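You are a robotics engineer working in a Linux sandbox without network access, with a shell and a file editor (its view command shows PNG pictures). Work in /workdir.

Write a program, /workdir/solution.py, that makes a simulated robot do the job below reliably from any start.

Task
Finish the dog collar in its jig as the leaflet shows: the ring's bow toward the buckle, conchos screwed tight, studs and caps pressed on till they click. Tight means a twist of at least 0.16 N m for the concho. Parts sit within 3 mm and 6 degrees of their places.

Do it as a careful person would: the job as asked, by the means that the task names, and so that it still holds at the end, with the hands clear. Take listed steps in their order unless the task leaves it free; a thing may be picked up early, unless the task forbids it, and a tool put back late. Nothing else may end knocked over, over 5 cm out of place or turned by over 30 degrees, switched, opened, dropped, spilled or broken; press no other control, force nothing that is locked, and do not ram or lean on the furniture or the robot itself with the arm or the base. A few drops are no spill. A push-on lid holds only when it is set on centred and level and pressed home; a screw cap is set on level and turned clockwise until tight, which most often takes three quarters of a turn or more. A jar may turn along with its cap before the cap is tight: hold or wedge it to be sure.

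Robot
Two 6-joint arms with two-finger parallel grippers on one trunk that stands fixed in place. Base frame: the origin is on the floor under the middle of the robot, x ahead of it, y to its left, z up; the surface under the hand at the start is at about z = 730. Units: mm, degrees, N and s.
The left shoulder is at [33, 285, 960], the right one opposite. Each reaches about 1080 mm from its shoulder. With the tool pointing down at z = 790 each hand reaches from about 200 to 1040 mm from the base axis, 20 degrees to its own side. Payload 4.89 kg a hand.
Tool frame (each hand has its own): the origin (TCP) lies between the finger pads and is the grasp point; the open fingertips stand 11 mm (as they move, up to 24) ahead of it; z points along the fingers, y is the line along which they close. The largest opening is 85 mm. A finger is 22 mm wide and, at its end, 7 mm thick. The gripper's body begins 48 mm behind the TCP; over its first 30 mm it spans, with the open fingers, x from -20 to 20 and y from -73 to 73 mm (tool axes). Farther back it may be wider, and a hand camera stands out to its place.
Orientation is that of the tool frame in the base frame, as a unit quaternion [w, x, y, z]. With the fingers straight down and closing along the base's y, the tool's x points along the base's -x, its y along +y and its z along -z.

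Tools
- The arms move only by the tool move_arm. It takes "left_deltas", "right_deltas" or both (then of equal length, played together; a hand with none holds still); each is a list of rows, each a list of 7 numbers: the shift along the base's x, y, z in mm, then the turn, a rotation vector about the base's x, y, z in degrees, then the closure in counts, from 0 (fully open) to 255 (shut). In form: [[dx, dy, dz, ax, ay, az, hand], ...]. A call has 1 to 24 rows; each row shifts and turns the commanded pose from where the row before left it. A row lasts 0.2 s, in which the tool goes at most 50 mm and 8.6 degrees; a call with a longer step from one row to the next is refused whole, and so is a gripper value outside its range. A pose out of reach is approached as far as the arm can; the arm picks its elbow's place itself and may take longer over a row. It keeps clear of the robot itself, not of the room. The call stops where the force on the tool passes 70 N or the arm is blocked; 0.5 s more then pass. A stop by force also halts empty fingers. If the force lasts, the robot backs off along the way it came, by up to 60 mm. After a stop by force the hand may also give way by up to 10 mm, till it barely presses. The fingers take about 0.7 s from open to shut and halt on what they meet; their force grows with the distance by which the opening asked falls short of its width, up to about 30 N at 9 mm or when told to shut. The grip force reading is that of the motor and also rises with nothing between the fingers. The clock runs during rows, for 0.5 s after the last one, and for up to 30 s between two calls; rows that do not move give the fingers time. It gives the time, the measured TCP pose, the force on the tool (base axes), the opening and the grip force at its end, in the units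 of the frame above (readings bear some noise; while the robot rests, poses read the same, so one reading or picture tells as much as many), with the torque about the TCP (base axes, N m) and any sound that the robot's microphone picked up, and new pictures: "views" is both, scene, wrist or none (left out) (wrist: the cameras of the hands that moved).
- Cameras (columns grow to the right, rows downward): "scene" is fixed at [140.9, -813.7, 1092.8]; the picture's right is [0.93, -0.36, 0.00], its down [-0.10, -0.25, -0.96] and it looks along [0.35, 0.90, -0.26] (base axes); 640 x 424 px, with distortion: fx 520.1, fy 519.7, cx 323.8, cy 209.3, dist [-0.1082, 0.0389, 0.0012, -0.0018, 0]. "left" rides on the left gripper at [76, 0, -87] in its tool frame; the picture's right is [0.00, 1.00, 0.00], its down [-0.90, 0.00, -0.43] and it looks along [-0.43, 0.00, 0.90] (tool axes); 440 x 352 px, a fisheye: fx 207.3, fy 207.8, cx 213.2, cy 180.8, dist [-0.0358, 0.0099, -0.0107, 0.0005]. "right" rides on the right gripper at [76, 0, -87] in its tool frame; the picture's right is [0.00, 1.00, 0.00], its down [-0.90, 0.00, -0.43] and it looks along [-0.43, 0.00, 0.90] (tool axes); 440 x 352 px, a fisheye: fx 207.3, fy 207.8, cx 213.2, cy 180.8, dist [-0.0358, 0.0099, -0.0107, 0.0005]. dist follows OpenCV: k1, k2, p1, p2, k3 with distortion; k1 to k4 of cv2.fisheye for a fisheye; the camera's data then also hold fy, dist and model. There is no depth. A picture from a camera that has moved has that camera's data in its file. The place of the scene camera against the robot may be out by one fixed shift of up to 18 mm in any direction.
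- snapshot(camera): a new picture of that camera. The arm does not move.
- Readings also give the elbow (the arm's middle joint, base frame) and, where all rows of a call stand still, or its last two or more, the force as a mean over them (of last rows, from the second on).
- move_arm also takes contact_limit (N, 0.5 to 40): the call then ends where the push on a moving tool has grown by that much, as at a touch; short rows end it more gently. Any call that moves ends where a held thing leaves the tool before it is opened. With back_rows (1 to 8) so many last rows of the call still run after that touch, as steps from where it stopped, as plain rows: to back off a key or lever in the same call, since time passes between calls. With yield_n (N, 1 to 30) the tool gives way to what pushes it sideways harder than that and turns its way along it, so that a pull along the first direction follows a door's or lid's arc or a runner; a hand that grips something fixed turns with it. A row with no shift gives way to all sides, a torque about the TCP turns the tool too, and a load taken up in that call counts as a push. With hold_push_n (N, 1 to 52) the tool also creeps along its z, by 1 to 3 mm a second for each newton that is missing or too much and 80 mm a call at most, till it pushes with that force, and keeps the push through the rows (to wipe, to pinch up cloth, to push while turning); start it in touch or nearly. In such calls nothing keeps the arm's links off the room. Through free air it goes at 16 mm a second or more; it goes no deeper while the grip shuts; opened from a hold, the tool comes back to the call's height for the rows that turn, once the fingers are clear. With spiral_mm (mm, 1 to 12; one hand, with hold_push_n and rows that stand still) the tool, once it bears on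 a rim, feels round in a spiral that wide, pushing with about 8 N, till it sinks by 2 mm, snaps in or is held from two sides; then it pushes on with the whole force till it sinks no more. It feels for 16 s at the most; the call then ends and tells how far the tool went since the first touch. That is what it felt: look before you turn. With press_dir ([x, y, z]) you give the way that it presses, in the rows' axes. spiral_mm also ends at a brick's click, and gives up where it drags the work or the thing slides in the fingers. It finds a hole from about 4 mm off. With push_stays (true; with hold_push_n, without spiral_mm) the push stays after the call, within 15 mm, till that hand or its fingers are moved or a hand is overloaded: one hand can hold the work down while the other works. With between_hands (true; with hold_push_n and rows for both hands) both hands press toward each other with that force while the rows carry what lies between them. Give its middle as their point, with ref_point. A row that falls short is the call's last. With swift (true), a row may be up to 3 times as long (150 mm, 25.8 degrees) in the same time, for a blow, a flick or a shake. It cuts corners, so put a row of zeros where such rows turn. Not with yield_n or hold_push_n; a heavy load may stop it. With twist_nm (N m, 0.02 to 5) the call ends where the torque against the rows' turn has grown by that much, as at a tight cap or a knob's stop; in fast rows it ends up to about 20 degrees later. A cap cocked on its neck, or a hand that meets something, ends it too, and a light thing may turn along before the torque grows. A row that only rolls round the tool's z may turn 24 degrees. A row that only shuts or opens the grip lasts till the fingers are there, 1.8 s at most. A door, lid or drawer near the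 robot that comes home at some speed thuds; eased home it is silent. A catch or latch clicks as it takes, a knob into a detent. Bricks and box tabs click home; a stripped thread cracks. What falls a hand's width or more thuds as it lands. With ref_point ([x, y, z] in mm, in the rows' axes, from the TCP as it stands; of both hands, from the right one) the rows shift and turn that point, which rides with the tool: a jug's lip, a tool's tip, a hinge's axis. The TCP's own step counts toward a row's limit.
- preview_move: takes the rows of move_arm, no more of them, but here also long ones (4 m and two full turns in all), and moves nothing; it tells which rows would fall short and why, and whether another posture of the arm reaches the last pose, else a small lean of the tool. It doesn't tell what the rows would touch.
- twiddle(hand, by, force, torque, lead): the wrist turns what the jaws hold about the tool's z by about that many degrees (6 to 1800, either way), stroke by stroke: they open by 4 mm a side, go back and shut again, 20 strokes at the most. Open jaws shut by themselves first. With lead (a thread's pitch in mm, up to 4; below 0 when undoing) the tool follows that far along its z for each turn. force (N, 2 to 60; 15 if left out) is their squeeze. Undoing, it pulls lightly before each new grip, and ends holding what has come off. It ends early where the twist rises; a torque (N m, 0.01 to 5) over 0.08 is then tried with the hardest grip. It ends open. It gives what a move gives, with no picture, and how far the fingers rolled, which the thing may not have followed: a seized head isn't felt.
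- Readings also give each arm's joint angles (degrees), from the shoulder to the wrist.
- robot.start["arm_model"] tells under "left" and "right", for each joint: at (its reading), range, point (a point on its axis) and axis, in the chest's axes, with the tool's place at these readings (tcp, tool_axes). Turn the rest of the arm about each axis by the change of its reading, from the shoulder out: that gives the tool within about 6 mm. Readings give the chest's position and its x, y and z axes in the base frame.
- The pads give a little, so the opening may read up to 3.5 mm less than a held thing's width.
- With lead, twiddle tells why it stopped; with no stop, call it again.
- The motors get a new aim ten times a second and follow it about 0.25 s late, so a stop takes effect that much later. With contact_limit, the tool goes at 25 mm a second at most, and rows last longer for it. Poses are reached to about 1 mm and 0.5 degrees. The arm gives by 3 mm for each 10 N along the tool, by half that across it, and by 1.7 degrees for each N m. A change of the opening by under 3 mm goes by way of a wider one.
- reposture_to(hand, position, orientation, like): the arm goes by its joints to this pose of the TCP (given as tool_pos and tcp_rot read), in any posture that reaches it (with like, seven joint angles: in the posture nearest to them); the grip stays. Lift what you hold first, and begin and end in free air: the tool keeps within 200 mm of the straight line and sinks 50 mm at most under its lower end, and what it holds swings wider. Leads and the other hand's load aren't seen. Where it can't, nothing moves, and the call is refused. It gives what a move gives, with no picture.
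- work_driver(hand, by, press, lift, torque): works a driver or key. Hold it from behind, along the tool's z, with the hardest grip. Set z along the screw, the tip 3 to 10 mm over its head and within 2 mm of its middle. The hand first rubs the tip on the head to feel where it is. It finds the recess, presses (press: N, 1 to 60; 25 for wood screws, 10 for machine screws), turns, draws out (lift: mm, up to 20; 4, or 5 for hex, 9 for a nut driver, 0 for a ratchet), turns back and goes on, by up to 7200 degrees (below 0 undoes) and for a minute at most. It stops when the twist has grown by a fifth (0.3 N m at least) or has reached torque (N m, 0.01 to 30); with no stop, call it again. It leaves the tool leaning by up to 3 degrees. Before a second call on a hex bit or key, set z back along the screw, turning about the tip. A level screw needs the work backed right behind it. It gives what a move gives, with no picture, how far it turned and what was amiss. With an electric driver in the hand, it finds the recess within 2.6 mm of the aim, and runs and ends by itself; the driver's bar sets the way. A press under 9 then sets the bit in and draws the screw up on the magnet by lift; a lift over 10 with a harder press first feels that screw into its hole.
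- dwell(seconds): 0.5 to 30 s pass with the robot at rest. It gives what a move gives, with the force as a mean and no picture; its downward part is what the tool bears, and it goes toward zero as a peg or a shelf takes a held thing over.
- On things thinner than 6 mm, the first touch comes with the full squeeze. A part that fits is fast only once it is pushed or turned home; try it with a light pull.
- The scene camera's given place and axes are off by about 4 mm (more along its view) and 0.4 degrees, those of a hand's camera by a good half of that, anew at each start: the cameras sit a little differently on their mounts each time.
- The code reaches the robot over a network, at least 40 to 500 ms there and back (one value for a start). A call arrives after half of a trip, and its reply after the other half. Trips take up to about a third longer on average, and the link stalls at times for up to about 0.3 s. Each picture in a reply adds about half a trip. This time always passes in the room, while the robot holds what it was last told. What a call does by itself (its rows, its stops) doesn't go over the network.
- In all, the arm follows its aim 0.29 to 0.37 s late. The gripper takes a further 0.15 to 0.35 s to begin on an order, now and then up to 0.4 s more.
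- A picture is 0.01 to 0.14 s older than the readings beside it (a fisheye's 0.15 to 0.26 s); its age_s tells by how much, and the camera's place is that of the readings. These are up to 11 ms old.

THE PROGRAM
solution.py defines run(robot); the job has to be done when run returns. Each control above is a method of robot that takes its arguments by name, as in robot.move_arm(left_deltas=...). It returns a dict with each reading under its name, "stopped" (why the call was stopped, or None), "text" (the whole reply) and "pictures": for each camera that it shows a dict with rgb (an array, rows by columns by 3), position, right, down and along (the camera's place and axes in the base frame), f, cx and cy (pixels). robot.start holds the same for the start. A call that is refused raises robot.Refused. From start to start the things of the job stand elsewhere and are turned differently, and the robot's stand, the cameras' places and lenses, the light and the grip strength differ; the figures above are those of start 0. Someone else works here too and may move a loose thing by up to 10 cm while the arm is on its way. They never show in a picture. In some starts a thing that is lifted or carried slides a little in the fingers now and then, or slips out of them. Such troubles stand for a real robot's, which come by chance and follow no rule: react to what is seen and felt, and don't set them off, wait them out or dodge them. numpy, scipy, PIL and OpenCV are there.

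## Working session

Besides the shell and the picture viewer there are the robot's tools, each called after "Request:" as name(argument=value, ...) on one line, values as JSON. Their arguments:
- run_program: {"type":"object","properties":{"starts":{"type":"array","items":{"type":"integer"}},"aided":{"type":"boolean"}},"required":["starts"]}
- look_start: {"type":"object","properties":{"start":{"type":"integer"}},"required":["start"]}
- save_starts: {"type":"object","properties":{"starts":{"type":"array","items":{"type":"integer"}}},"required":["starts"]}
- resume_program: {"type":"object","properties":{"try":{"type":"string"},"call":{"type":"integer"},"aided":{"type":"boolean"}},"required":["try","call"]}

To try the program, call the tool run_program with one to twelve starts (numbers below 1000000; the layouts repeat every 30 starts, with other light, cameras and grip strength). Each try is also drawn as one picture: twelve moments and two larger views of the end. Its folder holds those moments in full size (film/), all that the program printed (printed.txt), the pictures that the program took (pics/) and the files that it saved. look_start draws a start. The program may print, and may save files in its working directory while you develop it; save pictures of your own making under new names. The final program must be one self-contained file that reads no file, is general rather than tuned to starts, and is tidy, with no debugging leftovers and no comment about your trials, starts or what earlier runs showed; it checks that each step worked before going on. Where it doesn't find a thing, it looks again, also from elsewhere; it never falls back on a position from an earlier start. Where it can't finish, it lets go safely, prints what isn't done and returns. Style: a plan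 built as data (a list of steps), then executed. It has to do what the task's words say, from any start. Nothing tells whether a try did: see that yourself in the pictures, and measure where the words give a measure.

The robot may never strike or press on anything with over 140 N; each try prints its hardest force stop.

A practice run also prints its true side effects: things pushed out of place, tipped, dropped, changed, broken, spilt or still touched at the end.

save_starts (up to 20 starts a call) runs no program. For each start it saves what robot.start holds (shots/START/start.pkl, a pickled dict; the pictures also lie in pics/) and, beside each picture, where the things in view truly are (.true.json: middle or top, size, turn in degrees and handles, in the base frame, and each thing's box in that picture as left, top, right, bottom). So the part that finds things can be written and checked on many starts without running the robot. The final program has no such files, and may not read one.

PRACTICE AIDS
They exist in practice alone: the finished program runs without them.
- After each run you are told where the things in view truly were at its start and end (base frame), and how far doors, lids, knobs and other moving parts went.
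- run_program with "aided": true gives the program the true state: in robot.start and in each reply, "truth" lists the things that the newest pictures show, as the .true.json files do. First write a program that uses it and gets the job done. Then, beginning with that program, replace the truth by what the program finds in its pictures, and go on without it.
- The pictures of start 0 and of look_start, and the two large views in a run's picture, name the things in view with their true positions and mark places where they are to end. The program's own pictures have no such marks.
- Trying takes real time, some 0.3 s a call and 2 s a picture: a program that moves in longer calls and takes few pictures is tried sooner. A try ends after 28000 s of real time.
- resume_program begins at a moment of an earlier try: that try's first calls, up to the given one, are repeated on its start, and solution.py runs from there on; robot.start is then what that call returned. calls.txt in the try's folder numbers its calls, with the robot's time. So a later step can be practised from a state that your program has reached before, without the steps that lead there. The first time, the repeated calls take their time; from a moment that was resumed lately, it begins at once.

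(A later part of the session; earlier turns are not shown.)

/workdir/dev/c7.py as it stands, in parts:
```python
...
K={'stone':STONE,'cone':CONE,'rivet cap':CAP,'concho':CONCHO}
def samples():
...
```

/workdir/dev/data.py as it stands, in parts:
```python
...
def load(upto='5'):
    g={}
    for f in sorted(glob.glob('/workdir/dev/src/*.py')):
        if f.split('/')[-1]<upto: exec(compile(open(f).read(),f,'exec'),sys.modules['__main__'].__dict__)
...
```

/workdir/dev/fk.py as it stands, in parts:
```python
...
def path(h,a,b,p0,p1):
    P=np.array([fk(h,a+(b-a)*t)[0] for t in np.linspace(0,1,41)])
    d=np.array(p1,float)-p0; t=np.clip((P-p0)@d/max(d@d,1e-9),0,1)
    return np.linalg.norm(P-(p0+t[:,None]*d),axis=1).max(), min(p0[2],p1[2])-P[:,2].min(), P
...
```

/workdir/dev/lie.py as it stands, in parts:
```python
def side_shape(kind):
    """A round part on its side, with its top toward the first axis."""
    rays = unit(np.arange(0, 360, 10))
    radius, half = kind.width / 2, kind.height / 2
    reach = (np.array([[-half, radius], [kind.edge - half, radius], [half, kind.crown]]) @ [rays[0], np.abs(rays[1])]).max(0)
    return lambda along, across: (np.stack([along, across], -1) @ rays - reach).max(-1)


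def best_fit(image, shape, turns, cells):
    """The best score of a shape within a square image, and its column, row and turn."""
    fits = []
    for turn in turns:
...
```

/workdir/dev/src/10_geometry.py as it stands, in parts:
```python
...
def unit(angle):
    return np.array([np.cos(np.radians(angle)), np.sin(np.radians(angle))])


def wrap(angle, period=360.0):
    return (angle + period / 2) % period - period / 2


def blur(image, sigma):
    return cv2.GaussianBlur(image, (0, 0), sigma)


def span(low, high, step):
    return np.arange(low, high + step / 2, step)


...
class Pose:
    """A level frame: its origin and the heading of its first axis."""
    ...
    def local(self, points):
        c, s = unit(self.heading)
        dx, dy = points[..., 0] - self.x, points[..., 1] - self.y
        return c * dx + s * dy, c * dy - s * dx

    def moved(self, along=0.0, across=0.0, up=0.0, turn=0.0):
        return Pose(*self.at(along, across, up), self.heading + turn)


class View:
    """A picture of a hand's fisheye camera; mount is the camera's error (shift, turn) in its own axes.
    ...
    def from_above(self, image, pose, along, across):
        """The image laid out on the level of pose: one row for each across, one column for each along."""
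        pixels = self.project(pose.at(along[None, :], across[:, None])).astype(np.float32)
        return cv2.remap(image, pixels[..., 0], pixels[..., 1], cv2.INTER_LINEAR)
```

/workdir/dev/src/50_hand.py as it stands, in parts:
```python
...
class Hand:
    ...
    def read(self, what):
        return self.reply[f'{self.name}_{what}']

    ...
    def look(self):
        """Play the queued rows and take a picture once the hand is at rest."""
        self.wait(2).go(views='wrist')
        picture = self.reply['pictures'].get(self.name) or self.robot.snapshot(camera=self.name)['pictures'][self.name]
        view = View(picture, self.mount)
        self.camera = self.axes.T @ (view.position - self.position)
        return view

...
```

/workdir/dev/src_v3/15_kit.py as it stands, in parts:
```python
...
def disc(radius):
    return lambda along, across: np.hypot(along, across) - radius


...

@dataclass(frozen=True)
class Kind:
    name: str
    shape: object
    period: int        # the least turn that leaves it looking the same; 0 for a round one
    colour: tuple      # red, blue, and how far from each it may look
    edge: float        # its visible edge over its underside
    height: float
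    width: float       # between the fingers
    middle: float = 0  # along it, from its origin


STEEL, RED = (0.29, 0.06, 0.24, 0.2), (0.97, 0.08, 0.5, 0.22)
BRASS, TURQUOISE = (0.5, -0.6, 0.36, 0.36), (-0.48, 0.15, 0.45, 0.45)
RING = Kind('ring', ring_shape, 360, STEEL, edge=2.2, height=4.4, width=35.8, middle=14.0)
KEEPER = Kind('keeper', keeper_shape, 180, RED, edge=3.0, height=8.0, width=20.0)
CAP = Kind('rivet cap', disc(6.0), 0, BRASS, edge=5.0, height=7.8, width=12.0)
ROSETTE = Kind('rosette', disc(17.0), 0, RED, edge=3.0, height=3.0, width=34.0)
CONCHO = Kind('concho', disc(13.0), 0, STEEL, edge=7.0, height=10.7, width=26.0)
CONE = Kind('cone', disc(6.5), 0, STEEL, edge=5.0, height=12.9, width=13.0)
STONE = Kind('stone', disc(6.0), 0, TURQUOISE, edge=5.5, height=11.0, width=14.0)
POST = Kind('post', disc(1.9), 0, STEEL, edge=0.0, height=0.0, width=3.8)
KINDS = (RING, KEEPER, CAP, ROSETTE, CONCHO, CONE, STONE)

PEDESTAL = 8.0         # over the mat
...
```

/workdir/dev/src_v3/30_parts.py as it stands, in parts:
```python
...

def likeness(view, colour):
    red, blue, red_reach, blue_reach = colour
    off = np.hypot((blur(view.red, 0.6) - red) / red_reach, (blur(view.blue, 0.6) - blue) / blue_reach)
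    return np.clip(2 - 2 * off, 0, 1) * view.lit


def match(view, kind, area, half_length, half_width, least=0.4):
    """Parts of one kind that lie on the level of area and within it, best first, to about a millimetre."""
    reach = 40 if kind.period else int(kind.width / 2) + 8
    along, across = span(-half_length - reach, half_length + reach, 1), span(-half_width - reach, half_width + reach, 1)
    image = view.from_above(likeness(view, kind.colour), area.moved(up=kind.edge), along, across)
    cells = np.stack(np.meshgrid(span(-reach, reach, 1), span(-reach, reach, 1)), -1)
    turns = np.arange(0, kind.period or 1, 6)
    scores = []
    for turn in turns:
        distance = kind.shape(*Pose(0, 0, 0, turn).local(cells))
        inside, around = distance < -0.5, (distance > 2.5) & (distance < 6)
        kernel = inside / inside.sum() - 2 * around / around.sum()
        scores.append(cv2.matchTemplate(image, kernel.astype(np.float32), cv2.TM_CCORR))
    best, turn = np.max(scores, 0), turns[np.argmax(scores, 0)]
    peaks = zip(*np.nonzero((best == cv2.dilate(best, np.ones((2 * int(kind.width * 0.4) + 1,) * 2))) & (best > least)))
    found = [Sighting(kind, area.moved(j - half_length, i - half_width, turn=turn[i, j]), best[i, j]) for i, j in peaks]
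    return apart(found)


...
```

View /tmp/o.png

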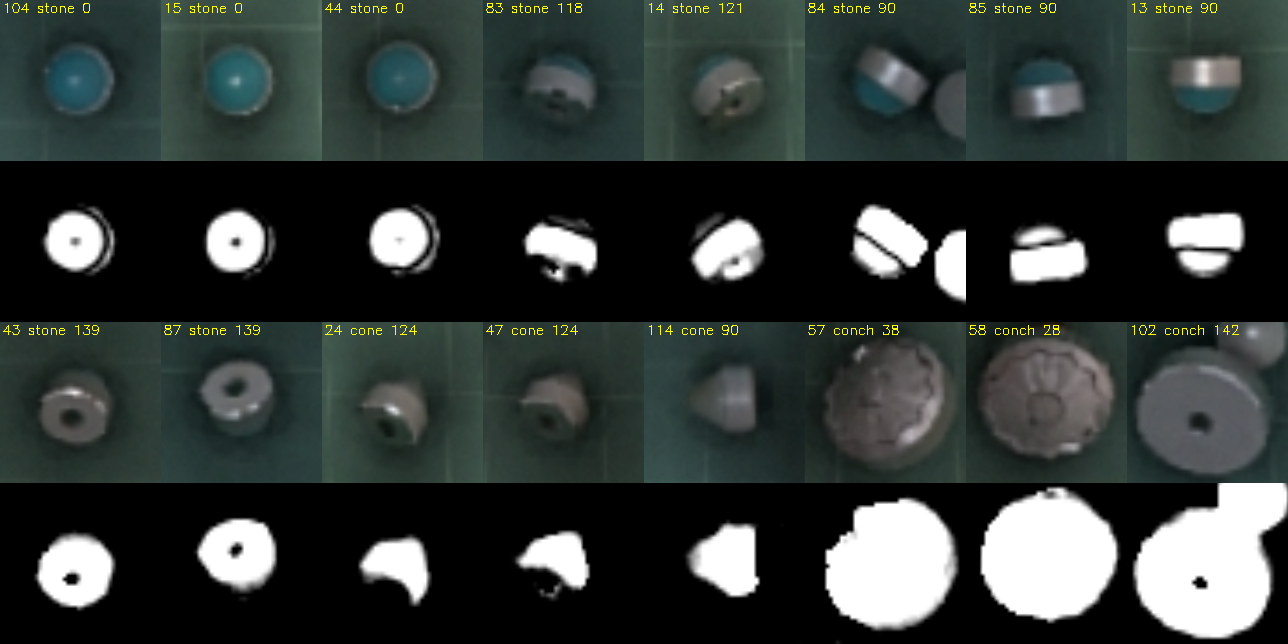

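```bash
cd /workdir/dev; cp -r src src_v4; python3 - <<'E'
import re
def sub(f,a,b,n=1):
    s=open(f).read(); assert s.count(a)>=1,(f,a); 
    if n==1: assert s.count(a)==1,(f,a,s.count(a))
    open(f,'w').write(s.replace(a,b))
k='src/15_kit.py'
sub(k,'''@dataclass(frozen=True)
class Kind:''','''def side_shape(kind):
    """A stud, cap or concho that lies on its side, with its top along the first axis."""
    rays = unit(np.arange(0, 360, 10))
    radius, half = kind.width / 2, kind.height / 2
    corners = np.array([[-half, radius], [kind.edge - half, radius], [half, kind.crown]])
    reach = (corners @ [rays[0], np.abs(rays[1])]).max(0)
    return lambda along, across: (np.stack([along, across], -1) @ rays - reach).max(-1)


@dataclass(frozen=True)
class Kind:''')
sub(k,"    colour: tuple      # red, blue, and how far from each it may look\n","    colours: tuple     # that of its top comes first\n")
sub(k,"    middle: float = 0  # along it, from its origin\n","    middle: float = 0  # along it, from its origin\n    crown: float = 0   # the radius of its top, for those that may fall over\n")
sub(k,"STEEL, RED = (0.29","# Red, blue, and how far from each a thing of that colour may look.\nSTEEL, RED = (0.29")
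s=open(k).read()
s=re.sub(r"(Kind\('[a-z ]+', [a-z_]+(?:\([\d.]+\))?, \d+, )([A-Z]+),",r"\1(\2,),",s)
s=s.replace("(TURQUOISE,),","(TURQUOISE, STEEL),")
s=s.replace("height=7.8, width=12.0)","height=7.8, width=12.0, crown=3.5)").replace("height=10.7, width=26.0)","height=10.7, width=26.0, crown=3.0)").replace("height=12.9, width=13.0)","height=12.9, width=13.0, crown=1.5)").replace("height=11.0, width=14.0)","height=11.0, width=14.0, crown=3.0)")
s=s.replace("KINDS = (RING, KEEPER, CAP, ROSETTE, CONCHO, CONE, STONE)\n","")
open(k,'w').write(s)
p='src/30_parts.py'
sub(p,'''def likeness(view, colour):
    red, blue, red_reach, blue_reach = colour
    off = np.hypot((blur(view.red, 0.6) - red) / red_reach, (blur(view.blue, 0.6) - blue) / blue_reach)
    return''','''def likeness(view, colours):
    off = np.min([np.hypot((blur(view.red, 0.6) - red) / red_reach, (blur(view.blue, 0.6) - blue) / blue_reach)
                  for red, blue, red_reach, blue_reach in colours], 0)
    return''')
sub(p,'''def match(view, kind, area, half_length, half_width, least=0.4):
    """Parts of one kind that lie on the level of area and within it, best first, to about a millimetre."""
''','''def match(view, kind, area, half_length, half_width, least=0.4, fallen=False):
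    """Parts of one kind, upright or fallen over, on the level of area and within it: best first, to about a millimetre."""
    if fallen:
        colours, looks = kind.colours, [(disc(kind.width / 2), 0)] + [(side_shape(kind), turn) for turn in range(0, 360, 20)]
    else:
        colours, looks = kind.colours[:1], [(kind.shape, turn) for turn in range(0, kind.period or 1, 6)]
''')
sub(p,"likeness(view, kind.colour), area","likeness(view, colours), area")
sub(p,'''    turns = np.arange(0, kind.period or 1, 6)
    scores = []
    for turn in turns:
        distance = kind.shape(*''','''    scores = []
    for shape, turn in looks:
        distance = shape(*''')
sub(p,"best, turn = np.max(scores, 0), turns[np.argmax(scores, 0)]","best, look = np.max(scores, 0), np.argmax(scores, 0)")
sub(p,"turn=turn[i, j]), best","turn=looks[look[i, j]][1]), best")
open(p,'a').write('''

def best_outline(view, colours, shape, pose, turns=(0,)):
    """The best score of a shape's outline within 4 mm of a pose, and the pose that has it."""
    window = span(-20, 20, 0.5)
    image = view.from_above(likeness(view, colours), pose, window, window)
    fits = []
    for turn in turns:
        distance = shape(*Pose(0, 0, 0, turn).local(np.stack(np.meshgrid(window[8:-8], window[8:-8]), -1)))
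        inside, around = np.abs(distance + 1) < 1, np.abs(distance - 1) < 1
        kernel = inside / inside.sum() - around / around.sum()
        _, score, _, (column, row) = cv2.minMaxLoc(cv2.matchTemplate(image, kernel.astype(np.float32), cv2.TM_CCORR))
        fits.append((score, pose.moved(column / 2 - 4, row / 2 - 4, turn=turn)))
    return max(fits, key=lambda fit: fit[0])


def find_hole(view, pose, reach):
    """The darkest small spot near a pose: how dark it is, and its pose."""
    window = span(-10, 10, 0.5)
    bright = view.from_above(blur(view.light + view.blue, 0.5), pose, window, window)
    pits = blur(cv2.morphologyEx(bright, cv2.MORPH_BLACKHAT, cv2.getStructuringElement(cv2.MORPH_ELLIPSE, (13, 13))), 2)
    _, depth, _, where = cv2.minMaxLoc(pits * (np.hypot(*np.meshgrid(window, window)) < reach))
    return depth, pose.moved(*window[list(where)])


def how_it_lies(view, part):
    """A part's rough tilt (None if it is no such part) and the pose of its middle, heading the way that its top points."""
    kind, level = part.kind, part.pose.moved(up=6)
    upright, _ = best_outline(view, kind.colours[:1], kind.shape, level)
    level_score, middle = best_outline(view, kind.colours, disc(kind.width / 2), level)
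    side_score, side = best_outline(view, kind.colours, side_shape(kind), level, range(0, 360, 10))
    depth, hole = find_hole(view, middle, 4.6 if kind in (CONE, STONE) else 1.7)
    note('lies', upright, level_score, side_score, depth, middle.local(hole.xy))
    if max(upright, level_score, side_score) < 0.45:
        return None, middle
    if side_score > max(upright + 0.08, level_score + 0.08, 0.55):
        return 90, side
    if upright > 0.55 and depth < 0.22:
        return 0, middle
    dx, dy = middle.xy - hole.xy
    return 180 if np.hypot(dx, dy) < 1.7 else 135, replace(middle, heading=np.degrees(np.arctan2(dy, dx)))
''')
E
grep -n "colour\b" src/*.py | grep -v '"""' ; grep -n KINDS src/*.py
cat > c9.py <<'E'
import sys; sys.path.insert(0,'/workdir/dev')
from c7 import *
import collections
last=[None]
def note(*a): last[0]=a
rows=[]
rng=np.random.default_rng(0)
for i,(name,tilt,xyz,mount,pic) in enumerate(samples()):
    v=View(pic,mount); P=Pose(*xyz,90).moved(*rng.uniform(-8,8,2))
    near=match(v,K[name],P,30,30,0.35,fallen=True)
    if not near: print('NONE',i,name,tilt); continue
    seen=min(near,key=lambda s:np.linalg.norm(s.middle-P.xy))
    t,pose=how_it_lies(v,seen); a=last[0]
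    rows.append((name,tilt,t,i,seen.score,a[1],a[2],a[3],a[4],np.linalg.norm(pose.xy-xyz[:2]),wrap(pose.heading)))
g=collections.defaultdict(list)
for r in rows: g[(r[0],r[1],str(r[2]))].append(r[3:])
for k in sorted(g):
    a=np.array(g[k]); print(k,len(a),' '.join('%s %.2f-%.2f'%(n,a[:,j].min(),a[:,j].max()) for j,n in list(enumerate(['i','m','up','lev','side','d','err']))[1:]), a[:,7].round().astype(int).tolist() if 80<k[1]<150 else '')
E
python3 c9.py
```

```text
src/10_geometry.py:57:    Colours are log ratios to green, counted from the mat's colour, so that light and cast drop out.
src/15_kit.py:43:# Red, blue, and how far from each a thing of that colour may look.
src/60_job.py:123:        if part.kind.colour is STEEL and self.on_jig(part.middle) and self.strap.local(part.middle)[0] > 255:
src/60_job.py:126:                   for step in self.done if step.kind.colour is part.kind.colour)Traceback (most recent call last):
  File "/workdir/dev/c9.py", line 13, in <module>
    t,pose=how_it_lies(v,seen); a=last[0]
           ~~~~~~~~~~~^^^^^^^^
  File "<string>", line 380, in how_it_lies
NameError: name 'note' is not defined. Did you mean: 'None'?
```

```bash
cd /workdir/dev; sed -i 's/^def note(\*a): last\[0\]=a/import c7\ndef note(*a): last[0]=a\nc7.note=note/' c9.py; python3 c9.py
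```

```text
('concho', 0, '0') 5 m 1.00-1.00 up 0.75-0.79 lev 0.75-0.79 side 0.32-0.36 d 0.13-0.19 err 0.50-0.98 
('concho', 28, '0') 1 m 0.98-0.98 up 0.75-0.75 lev 0.75-0.75 side 0.36-0.36 d 0.11-0.11 err 1.44-1.44 
('concho', 38, '0') 1 m 0.95-0.95 up 0.68-0.68 lev 0.68-0.68 side 0.43-0.43 d 0.05-0.05 err 0.88-0.88 
('concho', 89, '90') 1 m 1.00-1.00 up 0.15-0.15 lev 0.15-0.15 side 0.65-0.65 d 0.10-0.10 err 0.57-0.57 [70]
('concho', 90, '90') 9 m 0.99-1.00 up 0.15-0.19 lev 0.15-0.19 side 0.63-0.70 d 0.06-0.12 err 0.21-1.97 [-90, -90, 90, -80, 90, -90, 90, -90, -90]
('concho', 111, '90') 1 m 0.89-0.89 up 0.17-0.17 lev 0.17-0.17 side 0.62-0.62 d 0.09-0.09 err 3.67-3.67 [100]
('concho', 142, '180') 1 m 0.72-0.72 up 0.63-0.63 lev 0.63-0.63 side 0.36-0.36 d 0.75-0.75 err 2.34-2.34 [72]
('concho', 160, '180') 1 m 0.98-0.98 up 0.73-0.73 lev 0.73-0.73 side 0.37-0.37 d 1.14-1.14 err 0.18-0.18 
('concho', 161, '180') 1 m 0.98-0.98 up 0.75-0.75 lev 0.75-0.75 side 0.35-0.35 d 0.98-0.98 err 1.16-1.16 
('concho', 180, '180') 5 m 0.98-1.00 up 0.59-0.69 lev 0.59-0.69 side 0.29-0.33 d 0.53-1.73 err 0.05-1.35 
('cone', 0, '0') 5 m 0.89-0.98 up 0.64-0.83 lev 0.64-0.83 side 0.55-0.66 d 0.01-0.06 err 0.73-1.14 
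('cone', 90, '90') 13 m 0.78-1.00 up 0.58-0.64 lev 0.58-0.64 side 0.73-0.82 d 0.03-0.10 err 0.41-2.48 [-90, -90, 80, -90, -90, -90, 140, -90, 90, -90, -90, 40, -180]
('cone', 124, '135') 15 m 0.75-0.93 up 0.51-0.76 lev 0.51-0.76 side 0.49-0.70 d 0.29-0.61 err 0.79-3.04 [74, 68, 61, -82, 63, 81, 51, 54, -79, 59, -90, -99, -82, 59, 58]
('cone', 180, '180') 5 m 0.92-1.00 up 0.63-0.69 lev 0.63-0.69 side 0.58-0.62 d 0.51-1.41 err 0.35-1.21 
('rivet cap', 0, '0') 3 m 0.96-0.98 up 0.74-0.81 lev 0.74-0.81 side 0.63-0.67 d 0.10-0.15 err 0.56-1.16 
('rivet cap', 90, '90') 10 m 0.85-0.95 up 0.44-0.49 lev 0.44-0.49 side 0.63-0.76 d 0.13-0.64 err 0.35-2.26 [-90, 90, -90, -90, -90, -70, 90, 90, -90, 90]
('rivet cap', 180, '180') 6 m 0.84-0.93 up 0.78-0.84 lev 0.78-0.84 side 0.57-0.62 d 0.66-1.49 err 0.36-1.81 
('stone', 0, '0') 5 m 0.80-0.89 up 0.75-0.84 lev 0.46-0.49 side 0.54-0.62 d 0.00-0.09 err 0.09-1.59 
('stone', 90, '90') 12 m 0.84-0.92 up 0.21-0.34 lev 0.45-0.58 side 0.66-0.75 d 0.04-0.23 err 0.53-2.15 [-90, -90, -90, 90, -90, -90, -90, 90, -90, -120, 100, -80]
('stone', 118, '135') 1 m 0.73-0.73 up 0.04-0.04 lev 0.38-0.38 side 0.51-0.51 d 0.16-0.16 err 1.31-1.31 [70]
('stone', 121, '90') 1 m 0.87-0.87 up 0.05-0.05 lev 0.50-0.50 side 0.63-0.63 d 0.31-0.31 err 3.14-3.14 [-50]
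('stone', 139, '135') 1 m 0.96-0.96 up 0.00-0.00 lev 0.78-0.78 side 0.67-0.67 d 0.71-0.71 err 1.86-1.86 [56]
('stone', 139, '180') 4 m 0.94-0.96 up 0.00-0.00 lev 0.71-0.77 side 0.65-0.71 d 0.60-0.71 err 1.85-3.33 [73, -27, 67, -85]
('stone', 164, '180') 9 m 0.92-0.97 up 0.00-0.01 lev 0.69-0.75 side 0.63-0.66 d 0.67-1.39 err 0.68-2.45 
('stone', 180, '180') 3 m 0.93-1.00 up 0.00-0.01 lev 0.66-0.71 side 0.63-0.65 d 0.86-1.79 err 0.43-1.18 
```

```bash
cd /workdir/dev; cat > c10.py <<'E'
import sys; sys.path.insert(0,'/workdir/dev')
from c7 import *
rng=np.random.default_rng(1)
def bo(image_like,view,shape,pose,turns,step,band):
    window=span(-14,14,step); n=int(round(4/step))
    image=view.from_above(image_like,pose,window,window); fits=[]
    for turn in turns:
        d=shape(*Pose(0,0,0,turn).local(np.stack(np.meshgrid(window[n:-n],window[n:-n]),-1)))
        if band>0:
            i,a=np.abs(d+band)<band,np.abs(d-band)<band; k=i/i.sum()-a/a.sum()
        else:
            w=-d*np.exp(-(d/band)**2); k=np.maximum(w,0)/np.maximum(w,0).sum()+np.minimum(w,0)/np.maximum(-w,0).sum()
        fits.append(cv2.matchTemplate(image,k.astype(np.float32),cv2.TM_CCORR).max())
    return np.array(fits)
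S=samples(); turns=np.arange(0,360,10)
for nm,variants in (('cone',[(5,1.5),(5,1),(4,1.5),(4,1),(4.5,2),(3.5,1.5)]),('rivet cap',[(5,3.5),(4,3),(3,3),(4,2),(5,2)]),('stone',[(5.5,3),(5,2.5)])):
  for edge,crown in variants:
    out=[]
    for step,band in ((0.5,1),(0.5,-1.2),(0.5,-0.8)):
        M=[];B=[]
        for i,(name,tilt,xyz,mount,pic) in enumerate(S):
            if name!=nm or tilt!=90: continue
            v=View(pic,mount); like=likeness(v,K[name].colours); kind=replace(K[name],edge=edge,crown=crown)
            tr={26:80,93:90,114:180,113:-80,89:-100,31:90,55:90,8:90,76:90,98:90,19:90,64:90,84:-125,85:95}.get(i,-90)
            for r in range(3):
                f=bo(like,v,side_shape(kind),Pose(*xyz,0).moved(*rng.uniform(-1.5,1.5,2),up=6),turns,step,band)
                good=np.abs(wrap(turns-tr))<45; M.append(f[good].max()-f[~good].max()); B.append(f[good].max())
        out.append('[%.3f %.3f | %.2f]'%(min(M),np.median(M),np.median(B)))
    print(nm,edge,crown,*out)
E
python3 c10.py
```

```text
cone 5 1.5 [0.001 0.014 | 0.78] [0.000 0.021 | 0.84] [-0.005 0.030 | 0.72]
cone 5 1 [0.001 0.013 | 0.76] [0.010 0.023 | 0.83] [0.002 0.025 | 0.70]
cone 4 1.5 [-0.029 -0.002 | 0.74] [-0.001 0.021 | 0.80] [-0.009 0.015 | 0.65]
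cone 4 1 [0.003 0.010 | 0.71] [0.006 0.022 | 0.78] [-0.007 0.017 | 0.62]
cone 4.5 2 [-0.013 0.012 | 0.78] [-0.002 0.019 | 0.84] [-0.007 0.027 | 0.72]
cone 3.5 1.5 [-0.030 -0.010 | 0.73] [-0.007 0.016 | 0.79] [-0.018 0.012 | 0.65]
rivet cap 5 3.5 [-0.014 0.013 | 0.74] [-0.019 0.017 | 0.80] [-0.010 0.015 | 0.68]
rivet cap 4 3 [-0.015 0.028 | 0.76] [-0.042 0.031 | 0.81] [-0.017 0.049 | 0.70]
rivet cap 3 3 [-0.017 0.029 | 0.75] [-0.062 0.040 | 0.80] [-0.044 0.060 | 0.68]
rivet cap 4 2 [-0.027 0.027 | 0.76] [-0.059 0.031 | 0.81] [-0.048 0.049 | 0.69]
rivet cap 5 2 [-0.018 0.021 | 0.75] [-0.036 0.022 | 0.81] [-0.018 0.034 | 0.71]
stone 5.5 3 [0.071 0.144 | 0.71] [0.075 0.164 | 0.77] [0.092 0.179 | 0.66]
stone 5 2.5 [0.053 0.134 | 0.70] [0.055 0.152 | 0.75] [0.077 0.166 | 0.64]
```

```bash
cd /workdir/dev; python3 - <<'E'
def sub(f,a,b):
    s=open(f).read(); assert s.count(a)==1,(f,a,s.count(a)); open(f,'w').write(s.replace(a,b))
p='src/30_parts.py'
sub(p,'''        inside, around = np.abs(distance + 1) < 1, np.abs(distance - 1) < 1
        kernel = inside / inside.sum() - around / around.sum()
''','''        inside, around = (np.maximum(sign * distance, 0) * np.exp(-(distance / 1.2) ** 2) for sign in (-1, 1))
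        kernel = inside / inside.sum() - around / around.sum()
''')
sub('src/15_kit.py','crown=1.5','crown=1.0')
E
python3 c9.py | cut -c1-200
```

```text
('concho', 0, '0') 5 m 1.00-1.00 up 0.81-0.85 lev 0.81-0.85 side 0.33-0.38 d 0.13-0.17 err 0.37-0.98 
('concho', 28, '0') 1 m 0.98-0.98 up 0.81-0.81 lev 0.81-0.81 side 0.38-0.38 d 0.11-0.11 err 1.44-1.44 
('concho', 38, '0') 1 m 0.95-0.95 up 0.71-0.71 lev 0.71-0.71 side 0.45-0.45 d 0.05-0.05 err 0.88-0.88 
('concho', 89, '90') 1 m 1.00-1.00 up 0.15-0.15 lev 0.15-0.15 side 0.69-0.69 d 0.10-0.10 err 0.07-0.07 [70]
('concho', 90, '90') 9 m 0.99-1.00 up 0.16-0.20 lev 0.16-0.20 side 0.67-0.76 d 0.06-0.12 err 0.21-1.97 [-90, -90, 90, -80, 90, -90, 90, -90, -90]
('concho', 111, '90') 1 m 0.89-0.89 up 0.19-0.19 lev 0.19-0.19 side 0.65-0.65 d 0.09-0.09 err 3.67-3.67 [100]
('concho', 142, '180') 1 m 0.72-0.72 up 0.68-0.68 lev 0.68-0.68 side 0.37-0.37 d 0.75-0.75 err 2.34-2.34 [72]
('concho', 160, '180') 1 m 0.98-0.98 up 0.78-0.78 lev 0.78-0.78 side 0.39-0.39 d 1.14-1.14 err 0.18-0.18 
('concho', 161, '180') 1 m 0.98-0.98 up 0.81-0.81 lev 0.81-0.81 side 0.37-0.37 d 0.98-0.98 err 1.16-1.16 
('concho', 180, '180') 5 m 0.98-1.00 up 0.64-0.74 lev 0.64-0.74 side 0.30-0.35 d 0.53-1.73 err 0.05-1.35 
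('cone', 0, '0') 5 m 0.89-0.98 up 0.68-0.88 lev 0.68-0.88 side 0.59-0.71 d 0.01-0.06 err 0.73-1.14 
('cone', 90, '90') 13 m 0.79-1.00 up 0.61-0.68 lev 0.61-0.68 side 0.77-0.88 d 0.03-0.10 err 0.43-1.35 [-90, -90, 80, -90, -90, -90, -90, -90, 90, -90, -90, -90, -180]
('cone', 124, '135') 15 m 0.75-0.93 up 0.55-0.81 lev 0.55-0.81 side 0.54-0.74 d 0.28-0.59 err 0.79-3.04 [74, 70, 63, -82, 63, 81, 51, 56, -89, 59, -90, -99, -82, 61, 62]
('cone', 180, '180') 5 m 0.92-1.00 up 0.69-0.75 lev 0.69-0.75 side 0.62-0.65 d 0.51-1.41 err 0.35-1.31 
('rivet cap', 0, '0') 3 m 0.96-0.98 up 0.77-0.85 lev 0.77-0.85 side 0.68-0.72 d 0.10-0.15 err 0.56-1.16 
('rivet cap', 90, '90') 10 m 0.85-0.95 up 0.46-0.52 lev 0.46-0.52 side 0.66-0.81 d 0.13-0.64 err 0.35-2.26 [-90, 90, -90, 90, -90, -80, 90, -90, -90, 90]
('rivet cap', 180, '180') 6 m 0.84-0.93 up 0.86-0.90 lev 0.86-0.90 side 0.60-0.67 d 0.66-1.49 err 0.36-1.81 
('stone', 0, '0') 5 m 0.80-0.89 up 0.78-0.90 lev 0.50-0.52 side 0.58-0.66 d 0.00-0.09 err 0.09-1.59 
('stone', 90, '90') 12 m 0.84-0.92 up 0.22-0.35 lev 0.49-0.62 side 0.71-0.80 d 0.04-0.23 err 0.47-2.15 [-90, -90, -90, 90, -90, -90, -90, 90, -90, -120, 100, -80]
('stone', 118, '90') 1 m 0.73-0.73 up 0.04-0.04 lev 0.40-0.40 side 0.56-0.56 d 0.16-0.16 err 3.30-3.30 [-110]
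('stone', 121, '90') 1 m 0.87-0.87 up 0.05-0.05 lev 0.54-0.54 side 0.68-0.68 d 0.31-0.31 err 3.14-3.14 [-50]
('stone', 139, '135') 1 m 0.96-0.96 up 0.00-0.00 lev 0.84-0.84 side 0.72-0.72 d 0.71-0.71 err 1.86-1.86 [56]
('stone', 139, '180') 4 m 0.94-0.96 up 0.00-0.00 lev 0.76-0.83 side 0.69-0.73 d 0.60-0.71 err 1.85-3.33 [73, -27, 67, -85]
('stone', 164, '180') 9 m 0.92-0.97 up 0.00-0.01 lev 0.75-0.81 side 0.67-0.70 d 0.67-1.39 err 0.68-2.45 
('stone', 180, '180') 3 m 0.93-1.00 up 0.00-0.01 lev 0.71-0.77 side 0.66-0.70 d 0.86-1.79 err 0.43-1.18 
```

```bash
cd /workdir/dev; cat > c11.py <<'E'
import sys; sys.path.insert(0,'/workdir/dev')
from c7 import *
import c7, collections
last=[None]
def note(*a): last[0]=a
c7.note=note
g=collections.defaultdict(list)
for run in sorted(glob.glob('/workdir/runs/02[345]*')):
    if not os.path.exists(run+'/shots.pkl'): continue
    S=pickle.load(open(run+'/shots.pkl','rb')); mounts={}; pic=None
    for l in open(run+'/log.txt'):
        m=re.search(r'PIC(\d+)',l)
        if m: pic=int(m.group(1))
        m=re.search(r'# calibrate \[\[(.*?)\] (\S+)',l)
        if m: mounts[S[pic][1]]=np.array(m.group(1).split(),float)
        m=re.search(r'# STEP (.*) at',l)
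        if m: name=m.group(1)
        m=re.search(r'# pinpoint <(\S+) (\S+) (\S+)',l)
        if m and name in K and S[pic][0].startswith('locate/'):
            v=View(S[pic][2],mounts[S[pic][1]]); P=Pose(*map(float,m.groups()))
            near=match(v,K[name],P,30,30,0.35,fallen=True)
            seen=min(near,key=lambda s:np.linalg.norm(s.middle-P.xy))
            t,pose=how_it_lies(v,seen); a=last[0]
            g[(name,str(t))].append((a[1],a[3]-max(a[1],a[2]),a[4],np.linalg.norm(pose.xy-P.xy),len(near)))
            if t!=0: print(run,pic,name,t,np.round(a[1:5],2))
for k in sorted(g):
    a=np.array(g[k]); print(k,len(a),' '.join('%s %.2f..%.2f'%(n,a[:,j].min(),a[:,j].max()) for j,n in enumerate(['up','side-','d','err','n'])))
E
python3 c11.py | tail -40
```

```text
/workdir/runs/023_start201 19 rivet cap 180 [0.93 0.93 0.69 1.1 ]
/workdir/runs/023_start201 26 rivet cap 180 [0.93 0.93 0.7  0.75]
/workdir/runs/024_start323 28 concho 180 [0.86 0.86 0.36 0.23]
/workdir/runs/025_start399 14 rivet cap 180 [0.81 0.81 0.7  0.23]
/workdir/runs/025_start469 29 concho 180 [0.92 0.92 0.36 0.23]
('concho', '0') 80 up 0.73..0.90 side- -0.57..-0.42 d 0.06..0.22 err 0.00..0.50 n 1.00..1.00
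('concho', '180') 2 up 0.86..0.92 side- -0.56..-0.51 d 0.23..0.23 err 0.00..0.50 n 1.00..1.00
('cone', '0') 106 up 0.56..0.92 side- -0.23..0.04 d 0.00..0.11 err 0.00..0.71 n 1.00..1.00
('rivet cap', '0') 52 up 0.64..0.87 side- -0.15..0.05 d 0.06..0.19 err 0.00..0.50 n 1.00..1.00
('rivet cap', '180') 3 up 0.81..0.93 side- -0.25..-0.11 d 0.23..1.10 err 0.00..0.00 n 1.00..1.00
('stone', '0') 93 up 0.76..0.91 side- -0.27..-0.07 d 0.00..0.12 err 0.00..1.58 n 1.00..1.00
```

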